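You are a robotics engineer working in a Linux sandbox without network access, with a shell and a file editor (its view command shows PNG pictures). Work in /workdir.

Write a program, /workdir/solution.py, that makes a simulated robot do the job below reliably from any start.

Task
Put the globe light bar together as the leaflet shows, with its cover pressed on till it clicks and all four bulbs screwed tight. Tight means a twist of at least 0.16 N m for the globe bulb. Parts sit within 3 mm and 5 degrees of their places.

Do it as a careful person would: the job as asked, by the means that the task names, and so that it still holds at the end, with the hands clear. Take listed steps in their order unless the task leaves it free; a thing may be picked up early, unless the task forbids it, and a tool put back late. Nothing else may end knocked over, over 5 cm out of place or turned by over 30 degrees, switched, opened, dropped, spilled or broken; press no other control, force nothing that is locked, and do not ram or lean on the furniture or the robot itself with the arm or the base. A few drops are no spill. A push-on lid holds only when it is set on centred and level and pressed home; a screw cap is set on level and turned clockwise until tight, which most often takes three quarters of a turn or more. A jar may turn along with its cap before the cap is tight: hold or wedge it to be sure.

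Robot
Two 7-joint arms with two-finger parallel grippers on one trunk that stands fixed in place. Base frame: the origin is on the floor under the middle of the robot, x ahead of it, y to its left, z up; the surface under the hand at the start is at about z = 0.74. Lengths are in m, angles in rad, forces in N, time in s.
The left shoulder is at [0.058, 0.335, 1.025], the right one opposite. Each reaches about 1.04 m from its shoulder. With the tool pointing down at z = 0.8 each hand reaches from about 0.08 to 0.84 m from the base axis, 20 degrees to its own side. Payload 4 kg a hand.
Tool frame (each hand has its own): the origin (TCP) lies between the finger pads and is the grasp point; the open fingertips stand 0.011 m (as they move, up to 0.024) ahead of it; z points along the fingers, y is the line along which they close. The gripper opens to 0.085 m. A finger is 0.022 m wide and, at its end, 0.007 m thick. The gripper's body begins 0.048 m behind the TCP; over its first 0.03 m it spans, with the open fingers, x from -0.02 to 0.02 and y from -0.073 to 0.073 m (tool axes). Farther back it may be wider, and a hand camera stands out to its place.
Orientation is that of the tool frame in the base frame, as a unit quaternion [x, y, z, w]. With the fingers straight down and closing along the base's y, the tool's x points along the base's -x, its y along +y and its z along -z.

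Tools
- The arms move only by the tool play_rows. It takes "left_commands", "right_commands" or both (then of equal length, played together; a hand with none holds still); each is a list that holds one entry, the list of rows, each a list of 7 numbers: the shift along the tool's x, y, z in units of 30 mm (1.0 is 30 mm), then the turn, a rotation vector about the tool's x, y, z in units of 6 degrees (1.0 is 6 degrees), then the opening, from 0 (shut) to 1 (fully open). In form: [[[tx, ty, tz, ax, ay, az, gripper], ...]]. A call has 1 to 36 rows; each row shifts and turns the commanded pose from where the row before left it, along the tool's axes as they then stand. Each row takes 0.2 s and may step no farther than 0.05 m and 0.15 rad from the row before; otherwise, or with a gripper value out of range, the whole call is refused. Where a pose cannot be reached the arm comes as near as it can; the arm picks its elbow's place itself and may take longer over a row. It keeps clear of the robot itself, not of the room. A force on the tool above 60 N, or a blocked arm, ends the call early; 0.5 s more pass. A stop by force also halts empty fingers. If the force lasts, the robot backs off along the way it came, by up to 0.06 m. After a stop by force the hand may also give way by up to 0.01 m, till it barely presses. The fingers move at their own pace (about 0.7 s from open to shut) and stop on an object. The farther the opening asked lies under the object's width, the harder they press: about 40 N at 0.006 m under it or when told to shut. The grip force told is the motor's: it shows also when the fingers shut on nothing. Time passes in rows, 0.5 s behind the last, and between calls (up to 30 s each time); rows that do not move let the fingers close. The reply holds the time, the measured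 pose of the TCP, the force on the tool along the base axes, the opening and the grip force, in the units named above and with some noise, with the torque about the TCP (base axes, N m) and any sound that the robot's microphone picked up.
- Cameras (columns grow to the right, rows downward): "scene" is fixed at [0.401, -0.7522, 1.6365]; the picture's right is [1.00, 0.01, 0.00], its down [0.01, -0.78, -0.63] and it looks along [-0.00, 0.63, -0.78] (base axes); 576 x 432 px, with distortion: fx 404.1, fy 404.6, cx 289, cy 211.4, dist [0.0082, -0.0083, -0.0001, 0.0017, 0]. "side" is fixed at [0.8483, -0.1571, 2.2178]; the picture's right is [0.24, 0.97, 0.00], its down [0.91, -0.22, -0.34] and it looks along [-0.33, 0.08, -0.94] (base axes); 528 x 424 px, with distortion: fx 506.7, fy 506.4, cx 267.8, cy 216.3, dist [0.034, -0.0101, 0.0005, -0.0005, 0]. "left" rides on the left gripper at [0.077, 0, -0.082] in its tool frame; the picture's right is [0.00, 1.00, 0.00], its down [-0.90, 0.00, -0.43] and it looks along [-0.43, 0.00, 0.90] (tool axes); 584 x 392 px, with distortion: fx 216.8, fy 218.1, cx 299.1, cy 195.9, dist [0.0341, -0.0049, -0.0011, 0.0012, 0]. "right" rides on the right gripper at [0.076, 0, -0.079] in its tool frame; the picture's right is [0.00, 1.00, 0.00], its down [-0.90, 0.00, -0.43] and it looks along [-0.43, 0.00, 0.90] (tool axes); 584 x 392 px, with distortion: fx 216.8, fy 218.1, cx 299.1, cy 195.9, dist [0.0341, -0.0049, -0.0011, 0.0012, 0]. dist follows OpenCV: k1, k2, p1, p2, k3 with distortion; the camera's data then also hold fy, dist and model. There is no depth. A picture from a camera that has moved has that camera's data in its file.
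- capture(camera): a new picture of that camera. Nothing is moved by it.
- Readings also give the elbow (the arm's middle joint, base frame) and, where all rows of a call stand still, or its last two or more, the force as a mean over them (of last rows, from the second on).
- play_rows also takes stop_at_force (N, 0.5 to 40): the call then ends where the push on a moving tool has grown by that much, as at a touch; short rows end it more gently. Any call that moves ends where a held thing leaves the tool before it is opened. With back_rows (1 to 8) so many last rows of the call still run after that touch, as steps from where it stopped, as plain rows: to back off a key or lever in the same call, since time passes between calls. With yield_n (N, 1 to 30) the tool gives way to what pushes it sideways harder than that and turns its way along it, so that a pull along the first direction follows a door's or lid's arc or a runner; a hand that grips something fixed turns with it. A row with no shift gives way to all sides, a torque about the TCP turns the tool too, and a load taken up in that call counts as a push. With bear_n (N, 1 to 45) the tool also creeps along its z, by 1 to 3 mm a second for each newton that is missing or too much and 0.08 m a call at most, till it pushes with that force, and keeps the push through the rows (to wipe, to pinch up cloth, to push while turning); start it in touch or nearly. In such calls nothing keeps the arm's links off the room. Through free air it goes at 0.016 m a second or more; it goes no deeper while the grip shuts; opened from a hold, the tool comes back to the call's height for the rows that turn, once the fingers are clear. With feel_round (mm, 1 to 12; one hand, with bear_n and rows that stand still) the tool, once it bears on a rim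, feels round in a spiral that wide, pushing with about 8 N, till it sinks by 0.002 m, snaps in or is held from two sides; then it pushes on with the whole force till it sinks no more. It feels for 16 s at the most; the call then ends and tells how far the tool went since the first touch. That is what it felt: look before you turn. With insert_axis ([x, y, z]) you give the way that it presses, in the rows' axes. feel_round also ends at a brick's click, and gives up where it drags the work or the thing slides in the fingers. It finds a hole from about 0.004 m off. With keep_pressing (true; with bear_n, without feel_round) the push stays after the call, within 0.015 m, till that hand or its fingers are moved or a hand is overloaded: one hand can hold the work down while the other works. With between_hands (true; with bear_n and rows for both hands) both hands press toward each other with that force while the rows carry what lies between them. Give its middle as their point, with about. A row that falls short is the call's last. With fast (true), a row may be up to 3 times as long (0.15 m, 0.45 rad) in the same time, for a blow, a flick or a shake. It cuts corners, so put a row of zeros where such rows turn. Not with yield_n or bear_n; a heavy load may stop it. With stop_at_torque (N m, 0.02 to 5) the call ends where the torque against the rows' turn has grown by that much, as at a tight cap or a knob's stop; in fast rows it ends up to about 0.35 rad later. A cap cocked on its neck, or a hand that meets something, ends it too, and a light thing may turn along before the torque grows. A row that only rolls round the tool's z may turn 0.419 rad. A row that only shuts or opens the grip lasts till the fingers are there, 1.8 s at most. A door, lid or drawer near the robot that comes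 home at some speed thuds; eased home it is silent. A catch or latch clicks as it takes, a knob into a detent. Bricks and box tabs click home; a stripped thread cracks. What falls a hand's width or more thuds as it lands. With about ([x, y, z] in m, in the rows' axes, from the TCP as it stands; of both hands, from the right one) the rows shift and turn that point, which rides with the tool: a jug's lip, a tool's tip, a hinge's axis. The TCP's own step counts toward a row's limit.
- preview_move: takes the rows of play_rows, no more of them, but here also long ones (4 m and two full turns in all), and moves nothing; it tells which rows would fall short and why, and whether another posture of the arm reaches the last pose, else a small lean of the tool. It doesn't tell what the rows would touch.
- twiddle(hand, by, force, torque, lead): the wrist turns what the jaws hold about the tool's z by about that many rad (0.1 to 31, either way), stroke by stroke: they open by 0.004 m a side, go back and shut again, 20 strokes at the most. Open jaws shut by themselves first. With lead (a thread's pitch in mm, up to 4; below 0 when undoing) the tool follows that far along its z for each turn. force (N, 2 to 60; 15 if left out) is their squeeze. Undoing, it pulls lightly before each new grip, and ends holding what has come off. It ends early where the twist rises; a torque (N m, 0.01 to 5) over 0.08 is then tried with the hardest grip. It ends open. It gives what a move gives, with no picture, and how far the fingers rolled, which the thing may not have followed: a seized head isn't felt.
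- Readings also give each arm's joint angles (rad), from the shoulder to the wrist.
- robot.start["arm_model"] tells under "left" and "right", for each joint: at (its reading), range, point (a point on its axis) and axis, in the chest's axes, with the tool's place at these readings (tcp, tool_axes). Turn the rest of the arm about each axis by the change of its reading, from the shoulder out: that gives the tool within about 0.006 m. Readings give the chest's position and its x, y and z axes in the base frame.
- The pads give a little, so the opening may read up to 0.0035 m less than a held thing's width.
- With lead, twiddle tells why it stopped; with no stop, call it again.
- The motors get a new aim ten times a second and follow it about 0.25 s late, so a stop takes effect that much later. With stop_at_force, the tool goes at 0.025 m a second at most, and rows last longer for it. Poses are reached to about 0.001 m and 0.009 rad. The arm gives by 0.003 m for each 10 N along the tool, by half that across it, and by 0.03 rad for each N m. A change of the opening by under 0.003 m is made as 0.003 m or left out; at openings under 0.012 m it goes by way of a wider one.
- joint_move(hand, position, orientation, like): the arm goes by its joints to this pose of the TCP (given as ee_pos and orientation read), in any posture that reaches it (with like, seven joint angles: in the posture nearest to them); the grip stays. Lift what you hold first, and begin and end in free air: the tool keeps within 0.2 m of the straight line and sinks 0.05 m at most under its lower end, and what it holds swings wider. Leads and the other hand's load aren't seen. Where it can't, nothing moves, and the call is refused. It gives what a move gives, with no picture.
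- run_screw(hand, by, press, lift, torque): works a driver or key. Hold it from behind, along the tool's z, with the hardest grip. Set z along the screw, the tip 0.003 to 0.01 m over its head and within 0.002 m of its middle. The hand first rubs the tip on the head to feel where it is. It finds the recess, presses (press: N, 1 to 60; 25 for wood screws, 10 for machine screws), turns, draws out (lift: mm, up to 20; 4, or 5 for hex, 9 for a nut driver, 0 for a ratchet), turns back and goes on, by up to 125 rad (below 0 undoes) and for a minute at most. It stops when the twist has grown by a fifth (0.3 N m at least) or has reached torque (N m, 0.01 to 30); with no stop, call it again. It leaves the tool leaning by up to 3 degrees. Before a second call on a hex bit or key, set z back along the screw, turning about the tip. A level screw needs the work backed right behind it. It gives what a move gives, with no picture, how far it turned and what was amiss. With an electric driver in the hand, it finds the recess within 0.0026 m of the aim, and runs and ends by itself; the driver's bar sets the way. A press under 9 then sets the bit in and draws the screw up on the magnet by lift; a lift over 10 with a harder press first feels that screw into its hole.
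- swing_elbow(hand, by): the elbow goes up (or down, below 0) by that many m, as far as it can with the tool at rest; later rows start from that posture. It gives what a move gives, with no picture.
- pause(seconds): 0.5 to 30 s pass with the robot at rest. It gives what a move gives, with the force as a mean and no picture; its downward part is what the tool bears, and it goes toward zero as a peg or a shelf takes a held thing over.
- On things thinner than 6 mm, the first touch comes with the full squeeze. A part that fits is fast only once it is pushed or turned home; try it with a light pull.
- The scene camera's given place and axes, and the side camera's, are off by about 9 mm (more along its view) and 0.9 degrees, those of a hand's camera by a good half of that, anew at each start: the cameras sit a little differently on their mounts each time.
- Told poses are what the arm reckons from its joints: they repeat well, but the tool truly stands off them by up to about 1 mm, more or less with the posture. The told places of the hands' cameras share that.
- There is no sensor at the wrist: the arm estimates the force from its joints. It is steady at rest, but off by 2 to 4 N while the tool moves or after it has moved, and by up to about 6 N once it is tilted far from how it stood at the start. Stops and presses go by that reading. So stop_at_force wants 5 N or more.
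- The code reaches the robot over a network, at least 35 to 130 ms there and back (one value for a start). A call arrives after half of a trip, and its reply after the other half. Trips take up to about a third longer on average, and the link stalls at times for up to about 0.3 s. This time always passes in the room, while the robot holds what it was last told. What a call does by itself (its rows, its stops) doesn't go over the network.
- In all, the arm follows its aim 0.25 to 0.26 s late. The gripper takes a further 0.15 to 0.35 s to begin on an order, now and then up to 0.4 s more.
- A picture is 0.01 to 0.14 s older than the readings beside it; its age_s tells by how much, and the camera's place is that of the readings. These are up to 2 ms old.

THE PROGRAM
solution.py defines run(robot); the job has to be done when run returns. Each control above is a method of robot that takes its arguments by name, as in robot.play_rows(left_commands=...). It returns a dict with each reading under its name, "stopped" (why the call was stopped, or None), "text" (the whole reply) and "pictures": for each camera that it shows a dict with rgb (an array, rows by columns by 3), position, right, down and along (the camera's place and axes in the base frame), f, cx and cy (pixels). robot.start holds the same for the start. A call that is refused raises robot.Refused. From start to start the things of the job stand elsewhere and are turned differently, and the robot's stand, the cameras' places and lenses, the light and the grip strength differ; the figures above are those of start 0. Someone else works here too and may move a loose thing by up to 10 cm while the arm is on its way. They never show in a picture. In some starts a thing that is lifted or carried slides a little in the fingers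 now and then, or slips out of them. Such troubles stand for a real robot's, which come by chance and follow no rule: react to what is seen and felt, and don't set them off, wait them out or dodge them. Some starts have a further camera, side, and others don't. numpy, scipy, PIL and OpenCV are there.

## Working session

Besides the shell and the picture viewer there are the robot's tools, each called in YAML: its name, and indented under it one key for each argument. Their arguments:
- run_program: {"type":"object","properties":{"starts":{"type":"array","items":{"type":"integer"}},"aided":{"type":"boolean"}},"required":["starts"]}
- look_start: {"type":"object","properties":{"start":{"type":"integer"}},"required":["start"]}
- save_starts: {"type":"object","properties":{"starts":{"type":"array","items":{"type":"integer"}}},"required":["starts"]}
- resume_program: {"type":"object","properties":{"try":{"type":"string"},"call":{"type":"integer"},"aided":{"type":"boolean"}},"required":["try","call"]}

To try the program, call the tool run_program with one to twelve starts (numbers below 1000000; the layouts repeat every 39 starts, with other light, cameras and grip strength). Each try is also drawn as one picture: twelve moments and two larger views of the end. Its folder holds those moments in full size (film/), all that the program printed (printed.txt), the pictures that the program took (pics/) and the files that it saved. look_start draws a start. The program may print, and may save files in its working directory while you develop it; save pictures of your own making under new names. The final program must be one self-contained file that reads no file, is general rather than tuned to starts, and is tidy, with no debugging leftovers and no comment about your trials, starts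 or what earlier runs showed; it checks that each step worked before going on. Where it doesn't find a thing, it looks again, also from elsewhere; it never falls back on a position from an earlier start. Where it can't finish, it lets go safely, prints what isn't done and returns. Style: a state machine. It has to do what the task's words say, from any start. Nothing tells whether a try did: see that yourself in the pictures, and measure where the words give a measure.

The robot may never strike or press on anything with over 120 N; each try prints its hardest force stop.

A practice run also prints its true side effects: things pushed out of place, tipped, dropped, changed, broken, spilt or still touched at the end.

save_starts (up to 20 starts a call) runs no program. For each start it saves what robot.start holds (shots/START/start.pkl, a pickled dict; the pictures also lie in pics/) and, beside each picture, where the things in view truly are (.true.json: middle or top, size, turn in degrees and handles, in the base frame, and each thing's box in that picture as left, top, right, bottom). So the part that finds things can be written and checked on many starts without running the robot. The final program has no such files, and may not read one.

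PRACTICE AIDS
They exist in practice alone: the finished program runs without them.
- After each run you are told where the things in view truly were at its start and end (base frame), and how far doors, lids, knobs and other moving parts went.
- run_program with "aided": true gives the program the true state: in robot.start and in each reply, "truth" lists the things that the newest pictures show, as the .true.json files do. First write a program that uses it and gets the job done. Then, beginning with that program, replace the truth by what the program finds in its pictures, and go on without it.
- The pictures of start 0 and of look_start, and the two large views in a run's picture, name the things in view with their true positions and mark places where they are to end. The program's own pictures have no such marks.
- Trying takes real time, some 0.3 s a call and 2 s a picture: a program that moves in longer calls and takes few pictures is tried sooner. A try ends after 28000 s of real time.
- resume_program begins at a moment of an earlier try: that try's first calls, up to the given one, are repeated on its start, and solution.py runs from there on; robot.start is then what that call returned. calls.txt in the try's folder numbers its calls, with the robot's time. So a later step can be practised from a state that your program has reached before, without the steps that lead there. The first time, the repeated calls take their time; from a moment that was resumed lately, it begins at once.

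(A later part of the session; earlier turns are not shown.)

run_program:
  starts: [100,101,102,103,104,105,106,107,108,109,110,111]
  aided: false

```text
start 100: the program ran to its end; ended at 922 s after 349 calls; force stops 0; side effects: none; picture: runs/024_start100/film.png
truly, at the start (base frame, m): porcelain lampholder middle [0.62, 0.036, 0.762], turned 84.0 degrees; brass sleeve middle [0.437, 0.274, 0.753], turned -123.0 degrees; porcelain lampholder middle [0.769, 0.363, 0.762], turned 177.0 degrees; brass sleeve middle [0.655, 0.407, 0.753], turned 50.0 degrees; porcelain lampholder middle [0.433, -0.303, 0.762], turned -20.0 degrees; brass sleeve middle [0.566, -0.521, 0.753], turned -87.0 degrees; porcelain lampholder middle [0.816, -0.273, 0.762], turned -94.0 degrees; brass sleeve middle [0.363, -0.301, 0.753], turned -26.0 degrees; chrome cover middle [0.428, 0.014, 0.75], turned -93.0 degrees; globe bulb middle [0.532, 0.255, 0.76], turned -73.0 degrees; globe bulb middle [0.605, 0.07, 0.76], turned -36.0 degrees; globe bulb middle [0.604, -0.26, 0.76], turned 131.0 degrees; globe bulb middle [0.779, -0.397, 0.76], turned 96.0 degrees; light bar leaflet middle [0.815, 0.03, 0.873], turned -104.0 degrees
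truly, at the end (base frame, m): porcelain lampholder middle [0.538, -0.097, 0.766], turned 89.0 degrees; brass sleeve middle [0.538, 0.093, 0.776], turned -139.0 degrees; porcelain lampholder middle [0.538, 0.093, 0.766], turned 178.0 degrees; brass sleeve middle [0.538, -0.002, 0.776], turned 6.0 degrees; porcelain lampholder middle [0.538, -0.192, 0.766], turned 0.0 degrees; brass sleeve middle [0.538, -0.097, 0.776], turned -44.0 degrees; porcelain lampholder middle [0.538, -0.002, 0.766], turned -92.0 degrees; brass sleeve middle [0.538, -0.192, 0.776], turned -8.0 degrees; chrome cover middle [0.538, -0.05, 0.753], turned -90.0 degrees; globe bulb middle [0.538, 0.093, 0.807], turned -134.0 degrees; globe bulb middle [0.538, -0.002, 0.807], turned -81.0 degrees; globe bulb middle [0.538, -0.097, 0.807], turned -122.0 degrees; globe bulb middle [0.538, -0.192, 0.807], turned 139.0 degrees
Done.

start 101: the program ran to its end; ended at 915 s after 352 calls; force stops 0; side effects: none; picture: runs/024_start101/film.png
truly, at the start (base frame, m): porcelain lampholder middle [0.373, 0.369, 0.762], turned -72.0 degrees; brass sleeve middle [0.627, 0.217, 0.753], turned -153.0 degrees; porcelain lampholder middle [0.531, 0.342, 0.762], turned 179.0 degrees; brass sleeve middle [0.537, 0.405, 0.753], turned -138.0 degrees; porcelain lampholder middle [0.728, -0.344, 0.762], turned -167.0 degrees; brass sleeve middle [0.383, -0.186, 0.753], turned -125.0 degrees; porcelain lampholder middle [0.731, -0.212, 0.762], turned 77.0 degrees; brass sleeve middle [0.63, -0.139, 0.753], turned -91.0 degrees; chrome cover middle [0.379, 0.046, 0.75], turned -89.0 degrees; globe bulb middle [0.452, 0.282, 0.76], turned -5.0 degrees; globe bulb middle [0.434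, 0.477, 0.76], turned -143.0 degrees; globe bulb middle [0.602, 0.011, 0.76], turned 61.0 degrees; globe bulb middle [0.489, -0.214, 0.76], turned 173.0 degrees
truly, at the end (base frame, m): porcelain lampholder middle [0.538, 0.192, 0.766], turned -89.0 degrees; brass sleeve middle [0.538, 0.097, 0.776], turned -167.0 degrees; porcelain lampholder middle [0.538, 0.097, 0.766], turned -180.0 degrees; brass sleeve middle [0.538, 0.192, 0.776], turned -169.0 degrees; porcelain lampholder middle [0.538, -0.093, 0.766], turned -179.0 degrees; brass sleeve middle [0.538, -0.092, 0.776], turned -125.0 degrees; porcelain lampholder middle [0.538, 0.003, 0.766], turned 90.0 degrees; brass sleeve middle [0.538, 0.003, 0.776], turned -75.0 degrees; chrome cover middle [0.538, 0.05, 0.753], turned -90.0 degrees; globe bulb middle [0.538, 0.192, 0.807], turned 70.0 degrees; globe bulb middle [0.538, 0.097, 0.807], turned -172.0 degrees; globe bulb middle [0.538, 0.003, 0.807], turned 80.0 degrees; globe bulb middle [0.538, -0.093, 0.807], turned 176.0 degrees
Done.

start 102: the program ran to its end; ended at 993 s after 390 calls; force stops 0; side effects: none; picture: runs/024_start102/film.png
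truly, at the start (base frame, m): porcelain lampholder middle [0.782, -0.024, 0.762], turned 106.0 degrees; brass sleeve middle [0.706, 0.008, 0.753], turned 32.0 degrees; porcelain lampholder middle [0.559, 0.413, 0.762], turned -142.0 degrees; brass sleeve middle [0.6, 0.327, 0.753], turned -4.0 degrees; porcelain lampholder middle [0.641, -0.304, 0.762], turned -115.0 degrees; brass sleeve middle [0.547, -0.269, 0.753], turned -38.0 degrees; porcelain lampholder middle [0.677, -0.477, 0.762], turned -77.0 degrees; brass sleeve middle [0.484, -0.439, 0.753], turned 101.0 degrees; chrome cover middle [0.519, -0.028, 0.75], turned -95.0 degrees; globe bulb middle [0.509, 0.242, 0.76], turned -94.0 degrees; globe bulb middle [0.703, 0.229, 0.767], turned -106.0 degrees; globe bulb middle [0.73, -0.2, 0.76], turned -167.0 degrees; globe bulb middle [0.688, -0.098, 0.766], turned -34.0 degrees
truly, at the end (base frame, m): porcelain lampholder middle [0.638, 0.048, 0.766], turned 91.0 degrees; brass sleeve middle [0.638, 0.048, 0.776], turned 32.0 degrees; porcelain lampholder middle [0.638, 0.142, 0.766], turned 180.0 degrees; brass sleeve middle [0.638, 0.143, 0.776], turned -18.0 degrees; porcelain lampholder middle [0.638, -0.143, 0.766], turned -90.0 degrees; brass sleeve middle [0.638, -0.047, 0.776], turned -23.0 degrees; porcelain lampholder middle [0.638, -0.048, 0.766], turned 1.0 degrees; brass sleeve middle [0.638, -0.143, 0.776], turned 131.0 degrees; chrome cover middle [0.638, 0.0, 0.753], turned -90.0 degrees; globe bulb middle [0.638, 0.142, 0.807], turned -137.0 degrees; globe bulb middle [0.638, 0.048, 0.807], turned 68.0 degrees; globe bulb middle [0.638, -0.048, 0.807], turned 120.0 degrees; globe bulb middle [0.638, -0.143, 0.807], turned 107.0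 degrees
Done.

start 103: the program ran to its end; ended at 946 s after 350 calls; force stops 0; side effects: none; picture: runs/024_start103/film.png
truly, at the start (base frame, m): porcelain lampholder middle [0.652, 0.032, 0.762], turned 0.0 degrees; brass sleeve middle [0.697, 0.136, 0.753], turned -139.0 degrees; porcelain lampholder middle [0.778, 0.453, 0.762], turned 164.0 degrees; brass sleeve middle [0.549, 0.455, 0.753], turned 44.0 degrees; porcelain lampholder middle [0.69, -0.053, 0.762], turned 126.0 degrees; brass sleeve middle [0.806, -0.38, 0.753], turned 34.0 degrees; porcelain lampholder middle [0.464, -0.358, 0.762], turned 76.0 degrees; brass sleeve middle [0.571, -0.504, 0.753], turned -11.0 degrees; chrome cover middle [0.461, -0.052, 0.75], turned -105.0 degrees; globe bulb middle [0.562, 0.369, 0.76], turned 33.0 degrees; globe bulb middle [0.405, 0.458, 0.76], turned 124.0 degrees; globe bulb middle [0.699, -0.495, 0.76], turned 15.0 degrees; globe bulb middle [0.687, -0.173, 0.76], turned -108.0 degrees
truly, at the end (base frame, m): porcelain lampholder middle [0.588, 0.143, 0.766], turned 1.0 degrees; brass sleeve middle [0.588, 0.047, 0.776], turned -154.0 degrees; porcelain lampholder middle [0.588, 0.047, 0.766], turned 90.0 degrees; brass sleeve middle [0.588, 0.143, 0.776], turned 15.0 degrees; porcelain lampholder middle [0.588, -0.048, 0.766], turned 90.0 degrees; brass sleeve middle [0.588, -0.048, 0.776], turned 65.0 degrees; porcelain lampholder middle [0.588, -0.143, 0.766], turned 90.0 degrees; brass sleeve middle [0.589, -0.142, 0.776], turned 33.0 degrees; chrome cover middle [0.588, 0.0, 0.753], turned -90.0 degrees; globe bulb middle [0.588, 0.047, 0.807], turned 61.0 degrees; globe bulb middle [0.588, 0.143,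 0.807], turned 110.0 degrees; globe bulb middle [0.588, -0.143, 0.807], turned 134.0 degrees; globe bulb middle [0.588, -0.048, 0.807], turned -138.0 degrees
Done.

start 104: the program ran to its end; ended at 970 s after 373 calls; force stops 0; side effects: none; picture: runs/024_start104/film.png
truly, at the start (base frame, m): porcelain lampholder middle [0.713, 0.113, 0.762], turned 173.0 degrees; brass sleeve middle [0.5, 0.353, 0.753], turned -10.0 degrees; porcelain lampholder middle [0.72, 0.168, 0.762], turned -3.0 degrees; brass sleeve middle [0.787, 0.052, 0.753], turned -80.0 degrees; porcelain lampholder middle [0.473, -0.321, 0.762], turned 118.0 degrees; brass sleeve middle [0.59, -0.329, 0.753], turned 60.0 degrees; porcelain lampholder middle [0.592, 0.073, 0.762], turned -71.0 degrees; brass sleeve middle [0.811, -0.36, 0.753], turned -115.0 degrees; chrome cover middle [0.509, -0.05, 0.75], turned -93.0 degrees; globe bulb middle [0.681, 0.048, 0.766], turned 44.0 degrees; globe bulb middle [0.691, 0.422, 0.762], turned 31.0 degrees; globe bulb middle [0.639, -0.328, 0.76], turned -159.0 degrees; globe bulb middle [0.685, -0.104, 0.766], turned 43.0 degrees
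truly, at the end (base frame, m): porcelain lampholder middle [0.638, -0.048, 0.766], turned -179.0 degrees; brass sleeve middle [0.638, 0.143, 0.776], turned -27.0 degrees; porcelain lampholder middle [0.638, 0.047, 0.766], turned -1.0 degrees; brass sleeve middle [0.638, 0.047, 0.776], turned -81.0 degrees; porcelain lampholder middle [0.638, -0.143, 0.766], turned 89.0 degrees; brass sleeve middle [0.638, -0.142, 0.776], turned 76.0 degrees; porcelain lampholder middle [0.638, 0.142, 0.766], turned -90.0 degrees; brass sleeve middle [0.638, -0.048, 0.776], turned -85.0 degrees; chrome cover middle [0.638, 0.0, 0.753], turned -90.0 degrees; globe bulb middle [0.638, 0.142, 0.807], turned 37.0 degrees; globe bulb middle [0.638, 0.047, 0.807], turned -108.0 degrees; globe bulb middle [0.638, -0.143, 0.807], turned 146.0 degrees; globe bulb middle [0.638, -0.048, 0.807], turned -77.0 degrees
Done.

start 105: the program ran to its end; ended at 948 s after 381 calls; force stops 0; side effects: none; picture: runs/024_start105/film.png
truly, at the start (base frame, m): porcelain lampholder middle [0.574, 0.455, 0.762], turned -72.0 degrees; brass sleeve middle [0.535, 0.118, 0.753], turned 147.0 degrees; porcelain lampholder middle [0.608, 0.294, 0.762], turned -98.0 degrees; brass sleeve middle [0.499, 0.252, 0.753], turned -98.0 degrees; porcelain lampholder middle [0.737, -0.164, 0.762], turned 125.0 degrees; brass sleeve middle [0.774, -0.337, 0.753], turned 114.0 degrees; porcelain lampholder middle [0.718, -0.22, 0.762], turned 169.0 degrees; brass sleeve middle [0.827, -0.475, 0.753], turned -138.0 degrees; chrome cover middle [0.503, -0.204, 0.75], turned -84.0 degrees; globe bulb middle [0.879, 0.321, 0.76], turned 90.0 degrees; globe bulb middle [0.681, 0.119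, 0.766], turned -37.0 degrees; globe bulb middle [0.727, -0.019, 0.76], turned -119.0 degrees; globe bulb middle [0.614, -0.251, 0.76], turned 78.0 degrees
truly, at the end (base frame, m): brass sleeve middle [0.638, 0.047, 0.776], turned 147.0 degrees; porcelain lampholder middle [0.638, 0.047, 0.766], turned -89.0 degrees; brass sleeve middle [0.638, 0.143, 0.776], turned -98.0 degrees; porcelain lampholder middle [0.638, -0.047, 0.766], turned 90.0 degrees; brass sleeve middle [0.638, -0.142, 0.776], turned 130.0 degrees; porcelain lampholder middle [0.638, -0.143, 0.766], turned -179.0 degrees; brass sleeve middle [0.638, -0.048, 0.776], turned -107.0 degrees; chrome cover middle [0.638, 0.0, 0.753], turned -90.0 degrees; globe bulb middle [0.638, -0.047, 0.807], turned 88.0 degrees; globe bulb middle [0.638, 0.142, 0.807], turned -109.0 degrees; globe bulb middle [0.638, 0.047, 0.807], turned -132.0 degrees; globe bulb middle [0.638, -0.143, 0.807], turned 122.0 degrees
Done.

start 106: the program ran to its end; ended at 911 s after 341 calls; force stops 0; side effects: none; picture: runs/024_start106/film.png
truly, at the start (base frame, m): porcelain lampholder middle [0.548, 0.389, 0.762], turned -165.0 degrees; brass sleeve middle [0.383, 0.307, 0.753], turned -17.0 degrees; porcelain lampholder middle [0.668, 0.229, 0.762], turned -71.0 degrees; brass sleeve middle [0.73, 0.354, 0.753], turned 159.0 degrees; porcelain lampholder middle [0.679, -0.235, 0.762], turned -90.0 degrees; brass sleeve middle [0.735, -0.387, 0.753], turned -23.0 degrees; porcelain lampholder middle [0.637, -0.085, 0.762], turned 71.0 degrees; brass sleeve middle [0.453, -0.201, 0.753], turned 47.0 degrees; chrome cover middle [0.413, 0.054, 0.75], turned -85.0 degrees; globe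 bulb middle [0.596, 0.133, 0.76], turned -130.0 degrees; globe bulb middle [0.552, 0.443, 0.76], turned -141.0 degrees; globe bulb middle [0.499, -0.301, 0.76], turned -131.0 degrees; globe bulb middle [0.36, -0.205, 0.76], turned 125.0 degrees
truly, at the end (base frame, m): porcelain lampholder middle [0.538, 0.192, 0.766], turned -179.0 degrees; brass sleeve middle [0.538, 0.193, 0.776], turned -32.0 degrees; porcelain lampholder middle [0.538, 0.097, 0.766], turned -90.0 degrees; brass sleeve middle [0.538, 0.098, 0.776], turned 129.0 degrees; porcelain lampholder middle [0.538, -0.093, 0.766], turned -91.0 degrees; brass sleeve middle [0.538, 0.003, 0.776], turned 22.0 degrees; porcelain lampholder middle [0.538, 0.002, 0.766], turned 91.0 degrees; brass sleeve middle [0.538, -0.092, 0.776], turned 46.0 degrees; chrome cover middle [0.538, 0.05, 0.753], turned -90.0 degrees; globe bulb middle [0.538, 0.192, 0.807], turned -159.0 degrees; globe bulb middle [0.538, 0.097, 0.807], turned 135.0 degrees; globe bulb middle [0.538, 0.002, 0.807], turned -53.0 degrees; globe bulb middle [0.538, -0.093, 0.807], turned 167.0 degrees
Done.

start 107: the program ran to its end; ended at 932 s after 351 calls; force stops 0; side effects: none; picture: runs/024_start107/film.png
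truly, at the start (base frame, m): porcelain lampholder middle [0.722, 0.075, 0.762], turned -105.0 degrees; brass sleeve middle [0.854, 0.205, 0.753], turned 20.0 degrees; porcelain lampholder middle [0.66, 0.098, 0.762], turned -105.0 degrees; brass sleeve middle [0.706, 0.002, 0.753], turned -56.0 degrees; porcelain lampholder middle [0.75, -0.473, 0.762], turned -31.0 degrees; brass sleeve middle [0.663, -0.075, 0.753], turned 153.0 degrees; porcelain lampholder middle [0.679, -0.187, 0.762], turned 171.0 degrees; brass sleeve middle [0.42, -0.525, 0.753], turned -24.0 degrees; chrome cover middle [0.486, -0.156, 0.75], turned -89.0 degrees; globe bulb middle [0.427, 0.14, 0.76], turned -133.0 degrees; globe bulb middle [0.693, 0.393, 0.76], turned 0.0 degrees; globe bulb middle [0.631, -0.324, 0.76], turned 64.0 degrees; globe bulb middle [0.546, -0.474, 0.76], turned -110.0 degrees; light bar leaflet middle [0.892, -0.146, 0.873], turned -88.0 degrees
truly, at the end (base frame, m): porcelain lampholder middle [0.588, -0.052, 0.766], turned -90.0 degrees; brass sleeve middle [0.588, 0.043, 0.776], turned 5.0 degrees; porcelain lampholder middle [0.588, 0.042, 0.766], turned -91.0 degrees; brass sleeve middle [0.588, -0.053, 0.776], turned -57.0 degrees; porcelain lampholder middle [0.588, -0.148, 0.766], turned 0.0 degrees; brass sleeve middle [0.588, -0.148, 0.776], turned 152.0 degrees; porcelain lampholder middle [0.588, -0.243, 0.766], turned -179.0 degrees; brass sleeve middle [0.588, -0.242, 0.776], turned 21.0 degrees; chrome cover middle [0.588, -0.1, 0.753], turned -90.0 degrees; globe bulb middle [0.588, 0.042, 0.807], turned -163.0 degrees; globe bulb middle [0.588, -0.052, 0.807], turned -169.0 degrees; globe bulb middle [0.588, -0.243, 0.807], turned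 139.0 degrees; globe bulb middle [0.588, -0.148, 0.807], turned -48.0 degrees
Done.

start 108: the program ran to its end; ended at 902 s after 349 calls; force stops 0; side effects: none; picture: runs/024_start108/film.png
truly, at the start (base frame, m): porcelain lampholder middle [0.418, 0.394, 0.762], turned 105.0 degrees; brass sleeve middle [0.739, 0.203, 0.753], turned 84.0 degrees; porcelain lampholder middle [0.692, -0.075, 0.762], turned -176.0 degrees; brass sleeve middle [0.493, 0.355, 0.753], turned -64.0 degrees; porcelain lampholder middle [0.85, -0.242, 0.762], turned 92.0 degrees; brass sleeve middle [0.45, -0.255, 0.753], turned -129.0 degrees; porcelain lampholder middle [0.65, -0.201, 0.762], turned 42.0 degrees; brass sleeve middle [0.597, -0.291, 0.753], turned 12.0 degrees; chrome cover middle [0.47, 0.109, 0.75], turned -106.0 degrees; globe bulb middle [0.699, 0.129, 0.76], turned 111.0 degrees; globe bulb middle [0.582, 0.471, 0.76], turned 35.0 degrees; globe bulb middle [0.653, -0.44, 0.76], turned -151.0 degrees; globe bulb middle [0.505, -0.383, 0.76], turned -132.0 degrees
truly, at the end (base frame, m): porcelain lampholder middle [0.588, 0.142, 0.766], turned 90.0 degrees; brass sleeve middle [0.588, 0.047, 0.776], turned 70.0 degrees; porcelain lampholder middle [0.588, -0.047, 0.766], turned 178.0 degrees; brass sleeve middle [0.588, 0.142, 0.776], turned -79.0 degrees; porcelain lampholder middle [0.588, 0.047, 0.766], turned 89.0 degrees; brass sleeve middle [0.588, -0.142, 0.776], turned -113.0 degrees; porcelain lampholder middle [0.588, -0.143, 0.766], turned -1.0 degrees; brass sleeve middle [0.588, -0.047, 0.776], turned 41.0 degrees; chrome cover middle [0.588, 0.0, 0.753], turned -90.0 degrees; globe bulb middle [0.588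, 0.047, 0.807], turned 155.0 degrees; globe bulb middle [0.588, 0.142, 0.807], turned 34.0 degrees; globe bulb middle [0.588, -0.047, 0.807], turned 133.0 degrees; globe bulb middle [0.588, -0.143, 0.807], turned -102.0 degrees
Done.

start 109: the program ran to its end; ended at 900 s after 481 calls; force stops 0; side effects: none; picture: runs/024_start109/film.png
truly, at the start (base frame, m): porcelain lampholder middle [0.486, 0.449, 0.762], turned -42.0 degrees; brass sleeve middle [0.409, 0.24, 0.753], turned 102.0 degrees; porcelain lampholder middle [0.352, 0.27, 0.762], turned -94.0 degrees; brass sleeve middle [0.335, 0.457, 0.753], turned 57.0 degrees; porcelain lampholder middle [0.319, -0.01, 0.762], turned -169.0 degrees; brass sleeve middle [0.475, -0.208, 0.753], turned 12.0 degrees; porcelain lampholder middle [0.328, -0.206, 0.762], turned 178.0 degrees; brass sleeve middle [0.326, -0.287, 0.753], turned -25.0 degrees; chrome cover middle [0.398, -0.015, 0.75], turned -91.0 degrees; globe bulb middle [0.456, 0.131, 0.785], turned -142.0 degrees; globe bulb middle [0.679, 0.452, 0.76], turned 179.0 degrees; globe bulb middle [0.603, -0.048, 0.76], turned -82.0 degrees; globe bulb middle [0.532, -0.418, 0.76], turned 117.0 degrees; light bar leaflet middle [0.8, 0.078, 0.873], turned -101.0 degrees
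truly, at the end (base frame, m): porcelain lampholder middle [0.486, 0.449, 0.762], turned -42.0 degrees; brass sleeve middle [0.409, 0.24, 0.753], turned 102.0 degrees; porcelain lampholder middle [0.352, 0.27, 0.762], turned -94.0 degrees; brass sleeve middle [0.335, 0.457, 0.753], turned 57.0 degrees; porcelain lampholder middle [0.319, -0.01, 0.762], turned -169.0 degrees; brass sleeve middle [0.475, -0.208, 0.753], turned 12.0 degrees; porcelain lampholder middle [0.328, -0.206, 0.762], turned 178.0 degrees; brass sleeve middle [0.326, -0.287, 0.753], turned -25.0 degrees; chrome cover middle [0.398, -0.015, 0.75], turned -91.0 degrees; globe bulb middle [0.456, 0.131, 0.785], turned -142.0 degrees; globe bulb middle [0.679, 0.452, 0.76], turned 179.0 degrees; globe bulb middle [0.603, -0.048, 0.76], turned -82.0 degrees; globe bulb middle [0.532, -0.418, 0.76], turned 117.0 degrees; light bar leaflet middle [0.8, 0.078, 0.873], turned -101.0 degrees
survey: the arm fell short
recover: the arm fell short
survey: the arm fell short
recover: the arm fell short
survey: the arm fell short
recover: the arm fell short
survey: the arm fell short
recover: the arm fell short
survey: the arm fell short
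survey: the arm fell short
recover: the arm fell short
survey: the arm fell short
recover: the arm fell short
survey: the arm fell short
recover: the arm fell short
survey: the arm fell short
survey: the arm fell short
recover: the arm fell short
survey: the arm fell short
survey: the arm fell short
recover: the arm fell short
survey: the arm fell short
recover: the arm fell short
survey: the arm fell short
recover: the arm fell short
survey: the arm fell short
recover: the arm fell short
survey: the arm fell short
recover: the arm fell short
survey: the arm fell short
finish: the arm fell short
Not done: 4 holder(s) not mounted; 1 cover(s) not mounted; 4 sleeve(s) not mounted; 4 bulb(s) not mounted

start 110: the program ran to its end; ended at 978 s after 385 calls; force stops 0; side effects: none; picture: runs/024_start110/film.png
truly, at the start (base frame, m): porcelain lampholder middle [0.795, 0.117, 0.762], turned -180.0 degrees; brass sleeve middle [0.497, 0.186, 0.753], turned -82.0 degrees; porcelain lampholder middle [0.563, 0.407, 0.762], turned -11.0 degrees; brass sleeve middle [0.594, 0.19, 0.753], turned -20.0 degrees; porcelain lampholder middle [0.555, -0.415, 0.762], turned -121.0 degrees; brass sleeve middle [0.903, -0.299, 0.753], turned 124.0 degrees; porcelain lampholder middle [0.586, -0.482, 0.762], turned -118.0 degrees; brass sleeve middle [0.729, -0.086, 0.753], turned -55.0 degrees; chrome cover middle [0.495, -0.139, 0.75], turned -89.0 degrees; globe bulb middle [0.688, -0.002, 0.76], turned -107.0 degrees; globe bulb middle [0.761, 0.309, 0.767], turned 10.0 degrees; globe bulb middle [0.829, -0.482, 0.76], turned -116.0 degrees; globe bulb middle [0.768, -0.215, 0.76], turned -13.0 degrees
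truly, at the end (base frame, m): porcelain lampholder middle [0.638, -0.003, 0.766], turned 179.0 degrees; brass sleeve middle [0.638, -0.002, 0.776], turned -98.0 degrees; porcelain lampholder middle [0.638, 0.093, 0.766], turned 1.0 degrees; brass sleeve middle [0.638, 0.092, 0.776], turned -22.0 degrees; porcelain lampholder middle [0.638, -0.192, 0.766], turned -90.0 degrees; brass sleeve middle [0.638, -0.192, 0.776], turned 153.0 degrees; porcelain lampholder middle [0.638, -0.097, 0.766], turned -89.0 degrees; brass sleeve middle [0.638, -0.098, 0.776], turned -59.0 degrees; chrome cover middle [0.638, -0.05, 0.753], turned -90.0 degrees; globe bulb middle [0.638, 0.093, 0.807], turned -105.0 degrees; globe bulb middle [0.638, -0.003, 0.807], turned 70.0 degrees; globe bulb middle [0.638, -0.097, 0.807], turned -69.0 degrees; globe bulb middle [0.638, -0.192, 0.807], turned -73.0 degrees
Done.

start 111: the program ran to its end; ended at 937 s after 350 calls; force stops 0; side effects: none; picture: runs/024_start111/film.png
truly, at the start (base frame, m): porcelain lampholder middle [0.527, 0.288, 0.762], turned -157.0 degrees; brass sleeve middle [0.686, -0.044, 0.753], turned 9.0 degrees; porcelain lampholder middle [0.659, 0.194, 0.762], turned 175.0 degrees; brass sleeve middle [0.419, -0.023, 0.753], turned -33.0 degrees; porcelain lampholder middle [0.514, -0.224, 0.762], turned 75.0 degrees; brass sleeve middle [0.821, -0.29, 0.753], turned 8.0 degrees; porcelain lampholder middle [0.728, -0.154, 0.762], turned -63.0 degrees; brass sleeve middle [0.562, -0.358, 0.753], turned -12.0 degrees; chrome cover middle [0.507, 0.027, 0.75], turned -93.0 degrees; globe bulb middle [0.427, 0.344, 0.76], turned -48.0 degrees; globe bulb middle [0.633,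 0.118, 0.766], turned 34.0 degrees; globe bulb middle [0.597, -0.238, 0.76], turned 143.0 degrees; globe bulb middle [0.437, -0.347, 0.76], turned 164.0 degrees; light bar leaflet middle [0.872, 0.127, 0.873], turned -74.0 degrees
truly, at the end (base frame, m): porcelain lampholder middle [0.588, 0.142, 0.766], turned -180.0 degrees; brass sleeve middle [0.588, -0.047, 0.776], turned 10.0 degrees; porcelain lampholder middle [0.588, 0.047, 0.766], turned -179.0 degrees; brass sleeve middle [0.588, 0.143, 0.776], turned -3.0 degrees; porcelain lampholder middle [0.588, -0.143, 0.766], turned 90.0 degrees; brass sleeve middle [0.588, 0.047, 0.776], turned 38.0 degrees; porcelain lampholder middle [0.588, -0.048, 0.766], turned -88.0 degrees; brass sleeve middle [0.588, -0.142, 0.776], turned 2.0 degrees; chrome cover middle [0.588, 0.0, 0.753], turned -90.0 degrees; globe bulb middle [0.588, 0.142, 0.807], turned -122.0 degrees; globe bulb middle [0.588, 0.047, 0.807], turned 38.0 degrees; globe bulb middle [0.588, -0.143, 0.807], turned 173.0 degrees; globe bulb middle [0.588, -0.048, 0.807], turned -178.0 degrees
Done.
```

```bash
cd /workdir && ls runs/024_start109 && head -60 runs/024_start109/calls.txt | cut -c1-260
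```

```text
calls.txt
film
film.png
pics
printed.txt
solution.py
1 3.7 s play_rows
2 6.1 s play_rows
3 6.2 s capture
4 9.3 s play_rows
5 9.4 s capture
6 12.8 s play_rows
7 12.9 s capture
8 15.5 s play_rows
9 15.5 s capture
10 18.8 s play_rows
11 18.8 s capture
12 22.2 s play_rows
13 22.3 s capture
14 30.1 s play_rows
15 31.1 s play_rows
16 31.1 s capture
17 34.3 s play_rows
18 37.3 s play_rows
19 37.4 s capture
20 40.6 s play_rows
21 40.6 s capture
22 44.1 s play_rows
23 45.1 s play_rows
24 45.9 s play_rows
25 46.9 s play_rows
26 47.6 s play_rows
27 48.4 s play_rows
28 49.4 s play_rows
29 50.1 s play_rows
30 53.3 s play_rows
31 57.6 s play_rows
32 57.7 s capture
33 60.9 s play_rows
34 61.0 s capture
35 64.4 s play_rows
36 64.5 s capture
37 67.0 s play_rows
38 67.1 s capture
39 70.7 s play_rows
40 70.7 s capture
41 74.3 s play_rows
42 74.3 s capture
43 82.2 s play_rows
44 83.1 s play_rows
45 83.2 s capture
46 86.2 s play_rows
47 89.1 s play_rows
48 89.2 s capture
49 92.4 s play_rows
50 92.5 s capture
51 95.7 s play_rows
52 96.5 s play_rows
53 97.3 s play_rows
54 98.2 s play_rows
55 99.0 s play_rows
56 100.0 s play_rows
57 100.9 s play_rows
58 104.1 s play_rows
59 111.2 s joint_move
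60 115.4 s play_rows
```

View /workdir/runs/024_start109/film.png

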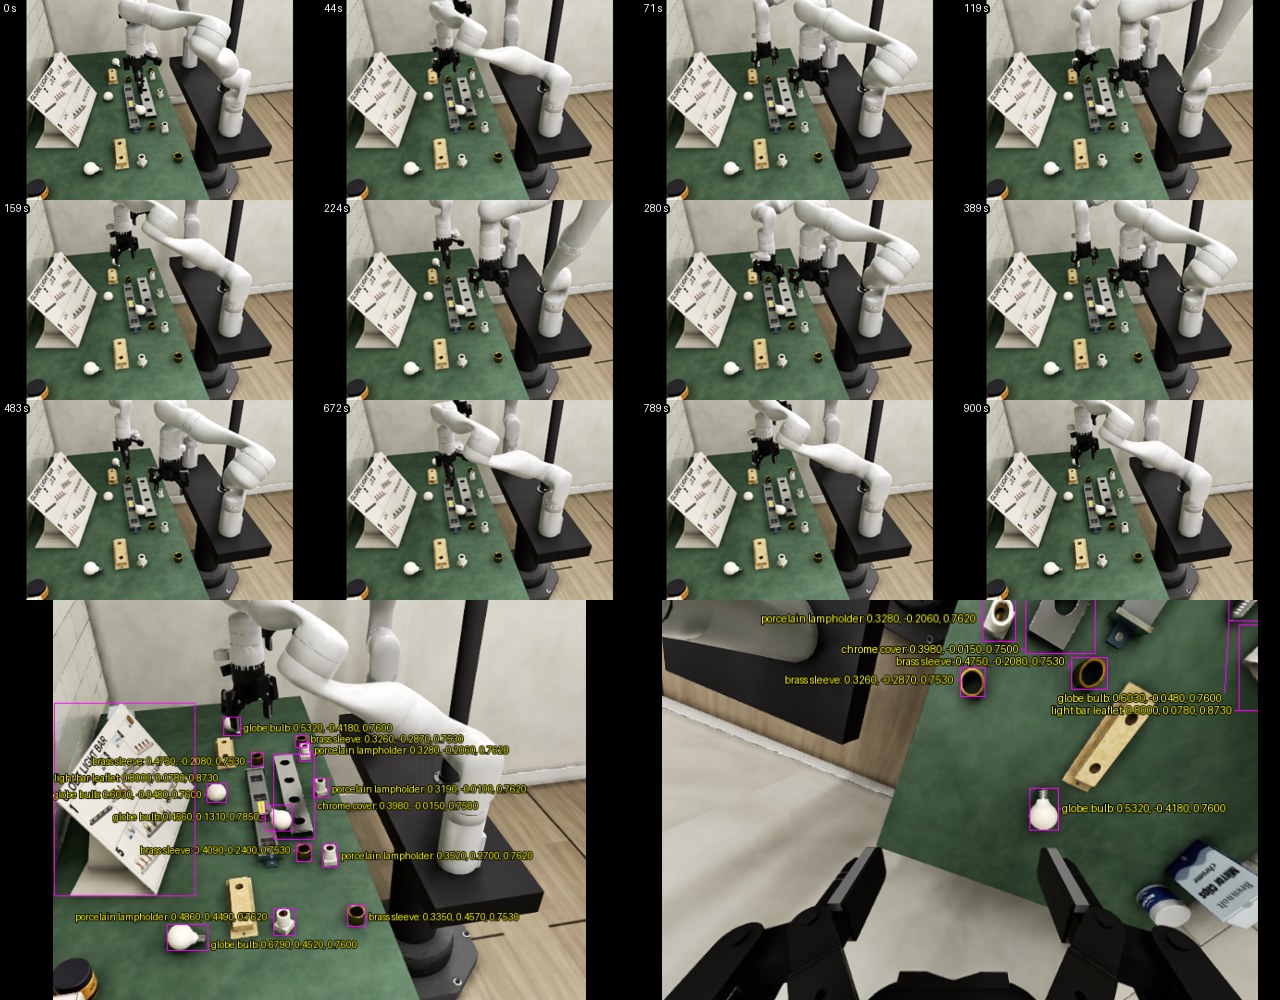

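```bash
cd /workdir && wc -l src/* && cat src/00_head.py
```

```text
  273 src/00_head.py
   95 src/10_view.py
  281 src/20_fit.py
  227 src/30_find.py
  164 src/40_table.py
  192 src/50_arm.py
  272 src/60_plan.py
  569 src/70_job.py
 2073 total
"""Assemble the globe light bar: lampholders, cover, sleeves, bulbs.

The hand cameras are calibrated on the bar's own channel. Every part is found
by fitting an edge model to the pictures, looked at again before it is gripped,
measured in the fingers, and set into its place under a force stop.
Poses are 4 x 4 matrices in the base frame; lengths are in m, angles in rad.
"""
import functools
import itertools
import re
from dataclasses import dataclass

import cv2
import numpy as np
from scipy.optimize import least_squares
from scipy.spatial.transform import Rotation

# ---------------------------------------------------------------- dimensions

TABLE = 0.74
BAR_TOP = 0.020
COVER_HEIGHT = 0.021
HOLDER_HEIGHT = 0.044
FOOT_HEIGHT = 0.016
SLEEVE_HEIGHT = 0.026
GLOBE = 0.025            # radius
BULB_TIP = 0.052         # from the middle of the globe
THREAD_DEPTH = 0.008
THREAD_PITCH = 0.0028
SLOTS = (-0.1425, -0.0475, 0.0475, 0.1425)      # along the bar's x
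RACKS = ((-0.325, 0.080), (0.325, 0.080))       # the bar's y points to the back
# How far each thing reaches out from its origin.
EXTENT = {"holder": 0.05, "sleeve": 0.035, "bulb": 0.055, "cover": 0.19,
          "bar": 0.22, "rack": 0.09, "leaflet": 0.39}
FULL_GAP = 0.085


@dataclass(frozen=True)
class Kind:
    """What the job needs to know about one kind of part."""
    count: int
    width: float        # between the pads
    grip: float         # height above its origin at which the pads' middle holds it
    behind: float       # how far the TCP stays behind that point
    seat: float         # height of its origin above the table, once it is in place
    entry: float        # how far above that it can first touch
    turns: int          # in how many turns about its axis it fits
    play: float         # by about how much it may miss its place and still go in
    middle: float       # height of its middle above its origin
    rest: float = 0.0   # height of that middle above the table when it lies on its side
    slope: float = 0.0  # and the angle by which its axis then rises


KINDS = {               # in the leaflet's order
    "holder": Kind(count=4, width=0.027, grip=0.034, behind=0.011, seat=0.004, entry=0.016,
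                   turns=4, play=0.0008, middle=0.022, rest=0.0154, slope=-0.089),
    "cover": Kind(count=1, width=0.056, grip=0.016, behind=0.010, seat=0.002, entry=0.027,
                  turns=2, play=0.0008, middle=0.013),
    "sleeve": Kind(count=4, width=0.036, grip=0.019, behind=0.013, seat=0.023, entry=0.025,
                   turns=24, play=0.0015, middle=0.013, rest=0.018),
    "bulb": Kind(count=4, width=0.050, grip=0.0, behind=0.007, seat=0.0885, entry=0.012,
                 turns=24, play=0.0022, middle=0.0, rest=GLOBE, slope=0.366)}

X_AXIS, Y_AXIS, UP = np.eye(3)


# ------------------------------------------------------------------ geometry

def unit(v):
    return v / (np.linalg.norm(v, axis=-1, keepdims=True) + 1e-12)


def wrap(angle, period=2 * np.pi):
    return (angle + period / 2) % period - period / 2


def turn(vector):
    return Rotation.from_rotvec(vector).as_matrix()


def turn_between(a, b):
    """The smallest rotation that takes the direction a to b."""
    axis = np.cross(a, b)
    return turn(unit(axis) * np.arctan2(np.linalg.norm(axis), a @ b))


def angle_of(rotation):
    return np.arccos(np.clip((np.trace(rotation[:3, :3]) - 1) / 2, -1, 1))


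def pose(point=(0, 0, 0), rotation=None):
    matrix = np.eye(4)
    matrix[:3, 3] = point
    if rotation is not None:
        matrix[:3, :3] = rotation
    return matrix


def flat_pose(x, y, z, yaw):
    return pose((x, y, z), turn(UP * yaw))


def twist(values):
    """The pose for a shift and a rotation vector, given as six numbers."""
    return pose(values[:3], turn(values[3:6]))


def yaw_of(frame):
    return np.arctan2(frame[1, 0], frame[0, 0])


def tilt_of(frame):
    return np.arccos(np.clip(frame[2, 2], -1, 1))


def inverse(frame):
    return pose(-frame[:3, 3] @ frame[:3, :3], frame[:3, :3].T)


def shifted(frame, offset):
    return pose(frame[:3, 3] + offset, frame[:3, :3])


def raised(frame, height):
    return shifted(frame, UP * height)


def apply(frame, points):
    return np.asarray(points) @ frame[:3, :3].T + frame[:3, 3]


def local(frame, points):
    return (np.asarray(points) - frame[:3, 3]) @ frame[:3, :3]


def apart(a, b):
    return np.linalg.norm(a[:3, 3] - b[:3, 3])


def box_distance(points, low, high):
    q = np.maximum(np.array(low) - points, points - np.array(high))
    return np.linalg.norm(np.maximum(q, 0), axis=-1) + np.minimum(q.max(-1), 0)


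def rod_distance(points, radius, low, high):
    radial = np.hypot(points[..., 0], points[..., 1]) - radius
    axial = np.maximum(low - points[..., 2], points[..., 2] - high)
    outside = np.hypot(np.maximum(radial, 0), np.maximum(axial, 0))
    return outside + np.minimum(np.maximum(radial, axial), 0)


def solid_distance(kind, p):
    """Signed distance from points, in a thing's own frame, to its body."""
    if kind == "holder":
        return np.minimum(box_distance(p, (-0.016, -0.016, 0), (0.016, 0.016, FOOT_HEIGHT)),
                          rod_distance(p, 0.0135, 0, HOLDER_HEIGHT))
    if kind == "sleeve":
        return rod_distance(p, 0.018, 0, SLEEVE_HEIGHT)
    if kind == "bulb":
        neck = 0.0085 + 0.45 * np.clip(p[..., 2] + 0.033, 0, 0.014)
        return np.minimum.reduce([np.linalg.norm(p, axis=-1) - GLOBE,
                                  rod_distance(p, neck, -0.033, -0.019),
                                  rod_distance(p, 0.007, -BULB_TIP, 0)])
    if kind == "cover":
        return box_distance(p, (-0.186, -0.028, 0), (0.186, 0.028, COVER_HEIGHT))
    if kind == "bar":
        p = np.concatenate([np.abs(p[..., :2]), p[..., 2:]], -1)
        pockets = box_distance(np.abs(p - (0.095, 0, 0)), (0.0308, -1, 0.004), (0.0642, 0.0167, 1))
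        return np.minimum.reduce([
            np.maximum(box_distance(p, (-1, -1, 0), (0.19, 0.0236, BAR_TOP)), -pockets),
            box_distance(p, (0.187, -1, 0), (0.192, 0.028, 0.029)),
            box_distance(p, (-1, -1, 0), (0.215, 0.013, 0.006))])
    if kind == "rack":
        return np.minimum(box_distance(p, (-0.07, -0.02, 0), (0.07, 0.02, 0.023)),
                          box_distance(p, (-0.084, -0.029, 0), (0.084, 0.029, 0.004)))
    before_sheet = p[..., 2] * 0.47 - p[..., 1] * 0.883
    return np.maximum(box_distance(p, (-0.21, 0, 0), (0.21, 0.193, 0.265)), before_sheet)


@dataclass(eq=False)
class Thing:
    """Its origin is under its middle; for a bulb in its globe, for the leaflet at its front."""
    kind: str
    frame: np.ndarray
    seen_from: float = np.inf       # distance of the best look at it
    slot: int = None                # where it is mounted
    tight: bool = False
    failures: float = 0.0

    @property
    def point(self):
        return self.frame[:3, 3]

    @property
    def middle(self):
        return apply(self.frame, UP * KINDS[self.kind].middle)

    @property
    def toppled(self):
        return self.kind in ("holder", "sleeve") and tilt_of(self.frame) > 0.6

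    def distance(self, points):
        return solid_distance(self.kind, local(self.frame, points))


def lying_frame(kind, spot, azimuth):
    """The frame of a part that lies on its side at a spot, its top toward that azimuth."""
    rotation = turn(UP * azimuth) @ turn(Y_AXIS * (np.pi / 2 - KINDS[kind].slope))
    return pose((*spot[:2], TABLE + KINDS[kind].rest), rotation) @ pose(-UP * KINDS[kind].middle)


def clearance(points, things):
    """For each point, the distance to the nearest of the things."""
    nearest = np.full(np.shape(points)[:-1], 1.0)
    for thing in things:
        near = np.linalg.norm(points - thing.point, axis=-1) < EXTENT[thing.kind] + 0.04
        nearest[near] = np.minimum(nearest[near], thing.distance(points[near]))
    return nearest


def tip_ahead(gap):
    """How far the fingertips stand ahead of the TCP at this opening."""
    return 0.011 + np.sqrt(0.05715 ** 2 - (gap / 2 - 0.0056) ** 2) - 0.04365


def hand_boxes(gap):
    """The hand as boxes (low corner, high corner) in the tool frame, fingers first."""
    half, tip = gap / 2, tip_ahead(gap)
    boxes = []
    for width, inner, outer, back, front in (
            (0.011, half, half + 0.007, tip - 0.016, tip),
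            (0.011, half, half + 0.012, tip - 0.038, tip - 0.016),
            (0.0195, half - 0.002, half + 0.027, tip - 0.062, tip - 0.038),
            (0.0195, 0.0, 0.052 + half / 2, -0.1, min(tip - 0.058, -0.044))):
        boxes.append(((-width, inner, back), (width, outer, front)))
        boxes.append(((-width, -outer, back), (width, -inner, front)))
    return boxes + [((-0.038, -0.038, -0.15), (0.038, 0.038, -0.075)),
                    ((0.035, -0.02, -0.128), (0.102, 0.02, -0.07)),
                    ((-0.062, -0.025, -0.13), (-0.035, 0.025, -0.08)),
                    ((0.035, -0.048, -0.18), (0.08, 0.048, -0.138)),
                    ((-0.046, -0.046, -0.37), (0.046, 0.046, -0.14))]


def corners(low, high):
    return np.array(list(itertools.product(*zip(low, high))))


def skin(low, high, spacing):
    """Points all over the faces of a box."""
    ticks = [np.linspace(a, b, int(np.ceil((b - a) / spacing)) + 1) for a, b in zip(low, high)]
    points = np.array(list(itertools.product(*ticks)))
    return points[((points == low) | (points == high)).any(1)]


@functools.lru_cache(maxsize=None)
def hand_skin(gap):
    """Points on the hand, and the room that each wants beyond what the fingertips need."""
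    spacings = (0.008,) * 2 + (0.012,) * 2 + (0.02,) * 2 + (0.03,) * 2 + (0.04,) * 5
    parts = [skin(*box, spacing) for box, spacing in zip(hand_boxes(gap), spacings)]
    margins = np.repeat(0.25 * (np.array(spacings) - 0.008), [len(part) for part in parts])
    return np.vstack(parts), margins


@functools.lru_cache(maxsize=None)
def part_skin(kind):
    """Points on a part, in its own frame."""
    half = (0.186, 0.028) if kind == "cover" else (0.028, 0.028)
    points = np.mgrid[-half[0]:half[0]:2j * half[0] / 0.004 + 1j,
                      -half[1]:half[1]:15j, -0.052:0.046:0.004].reshape(3, -1).T
    points = points[np.abs(solid_distance(kind, points) + 0.001) < 0.002]
    return points[::max(1, len(points) // 300) | 1]
```

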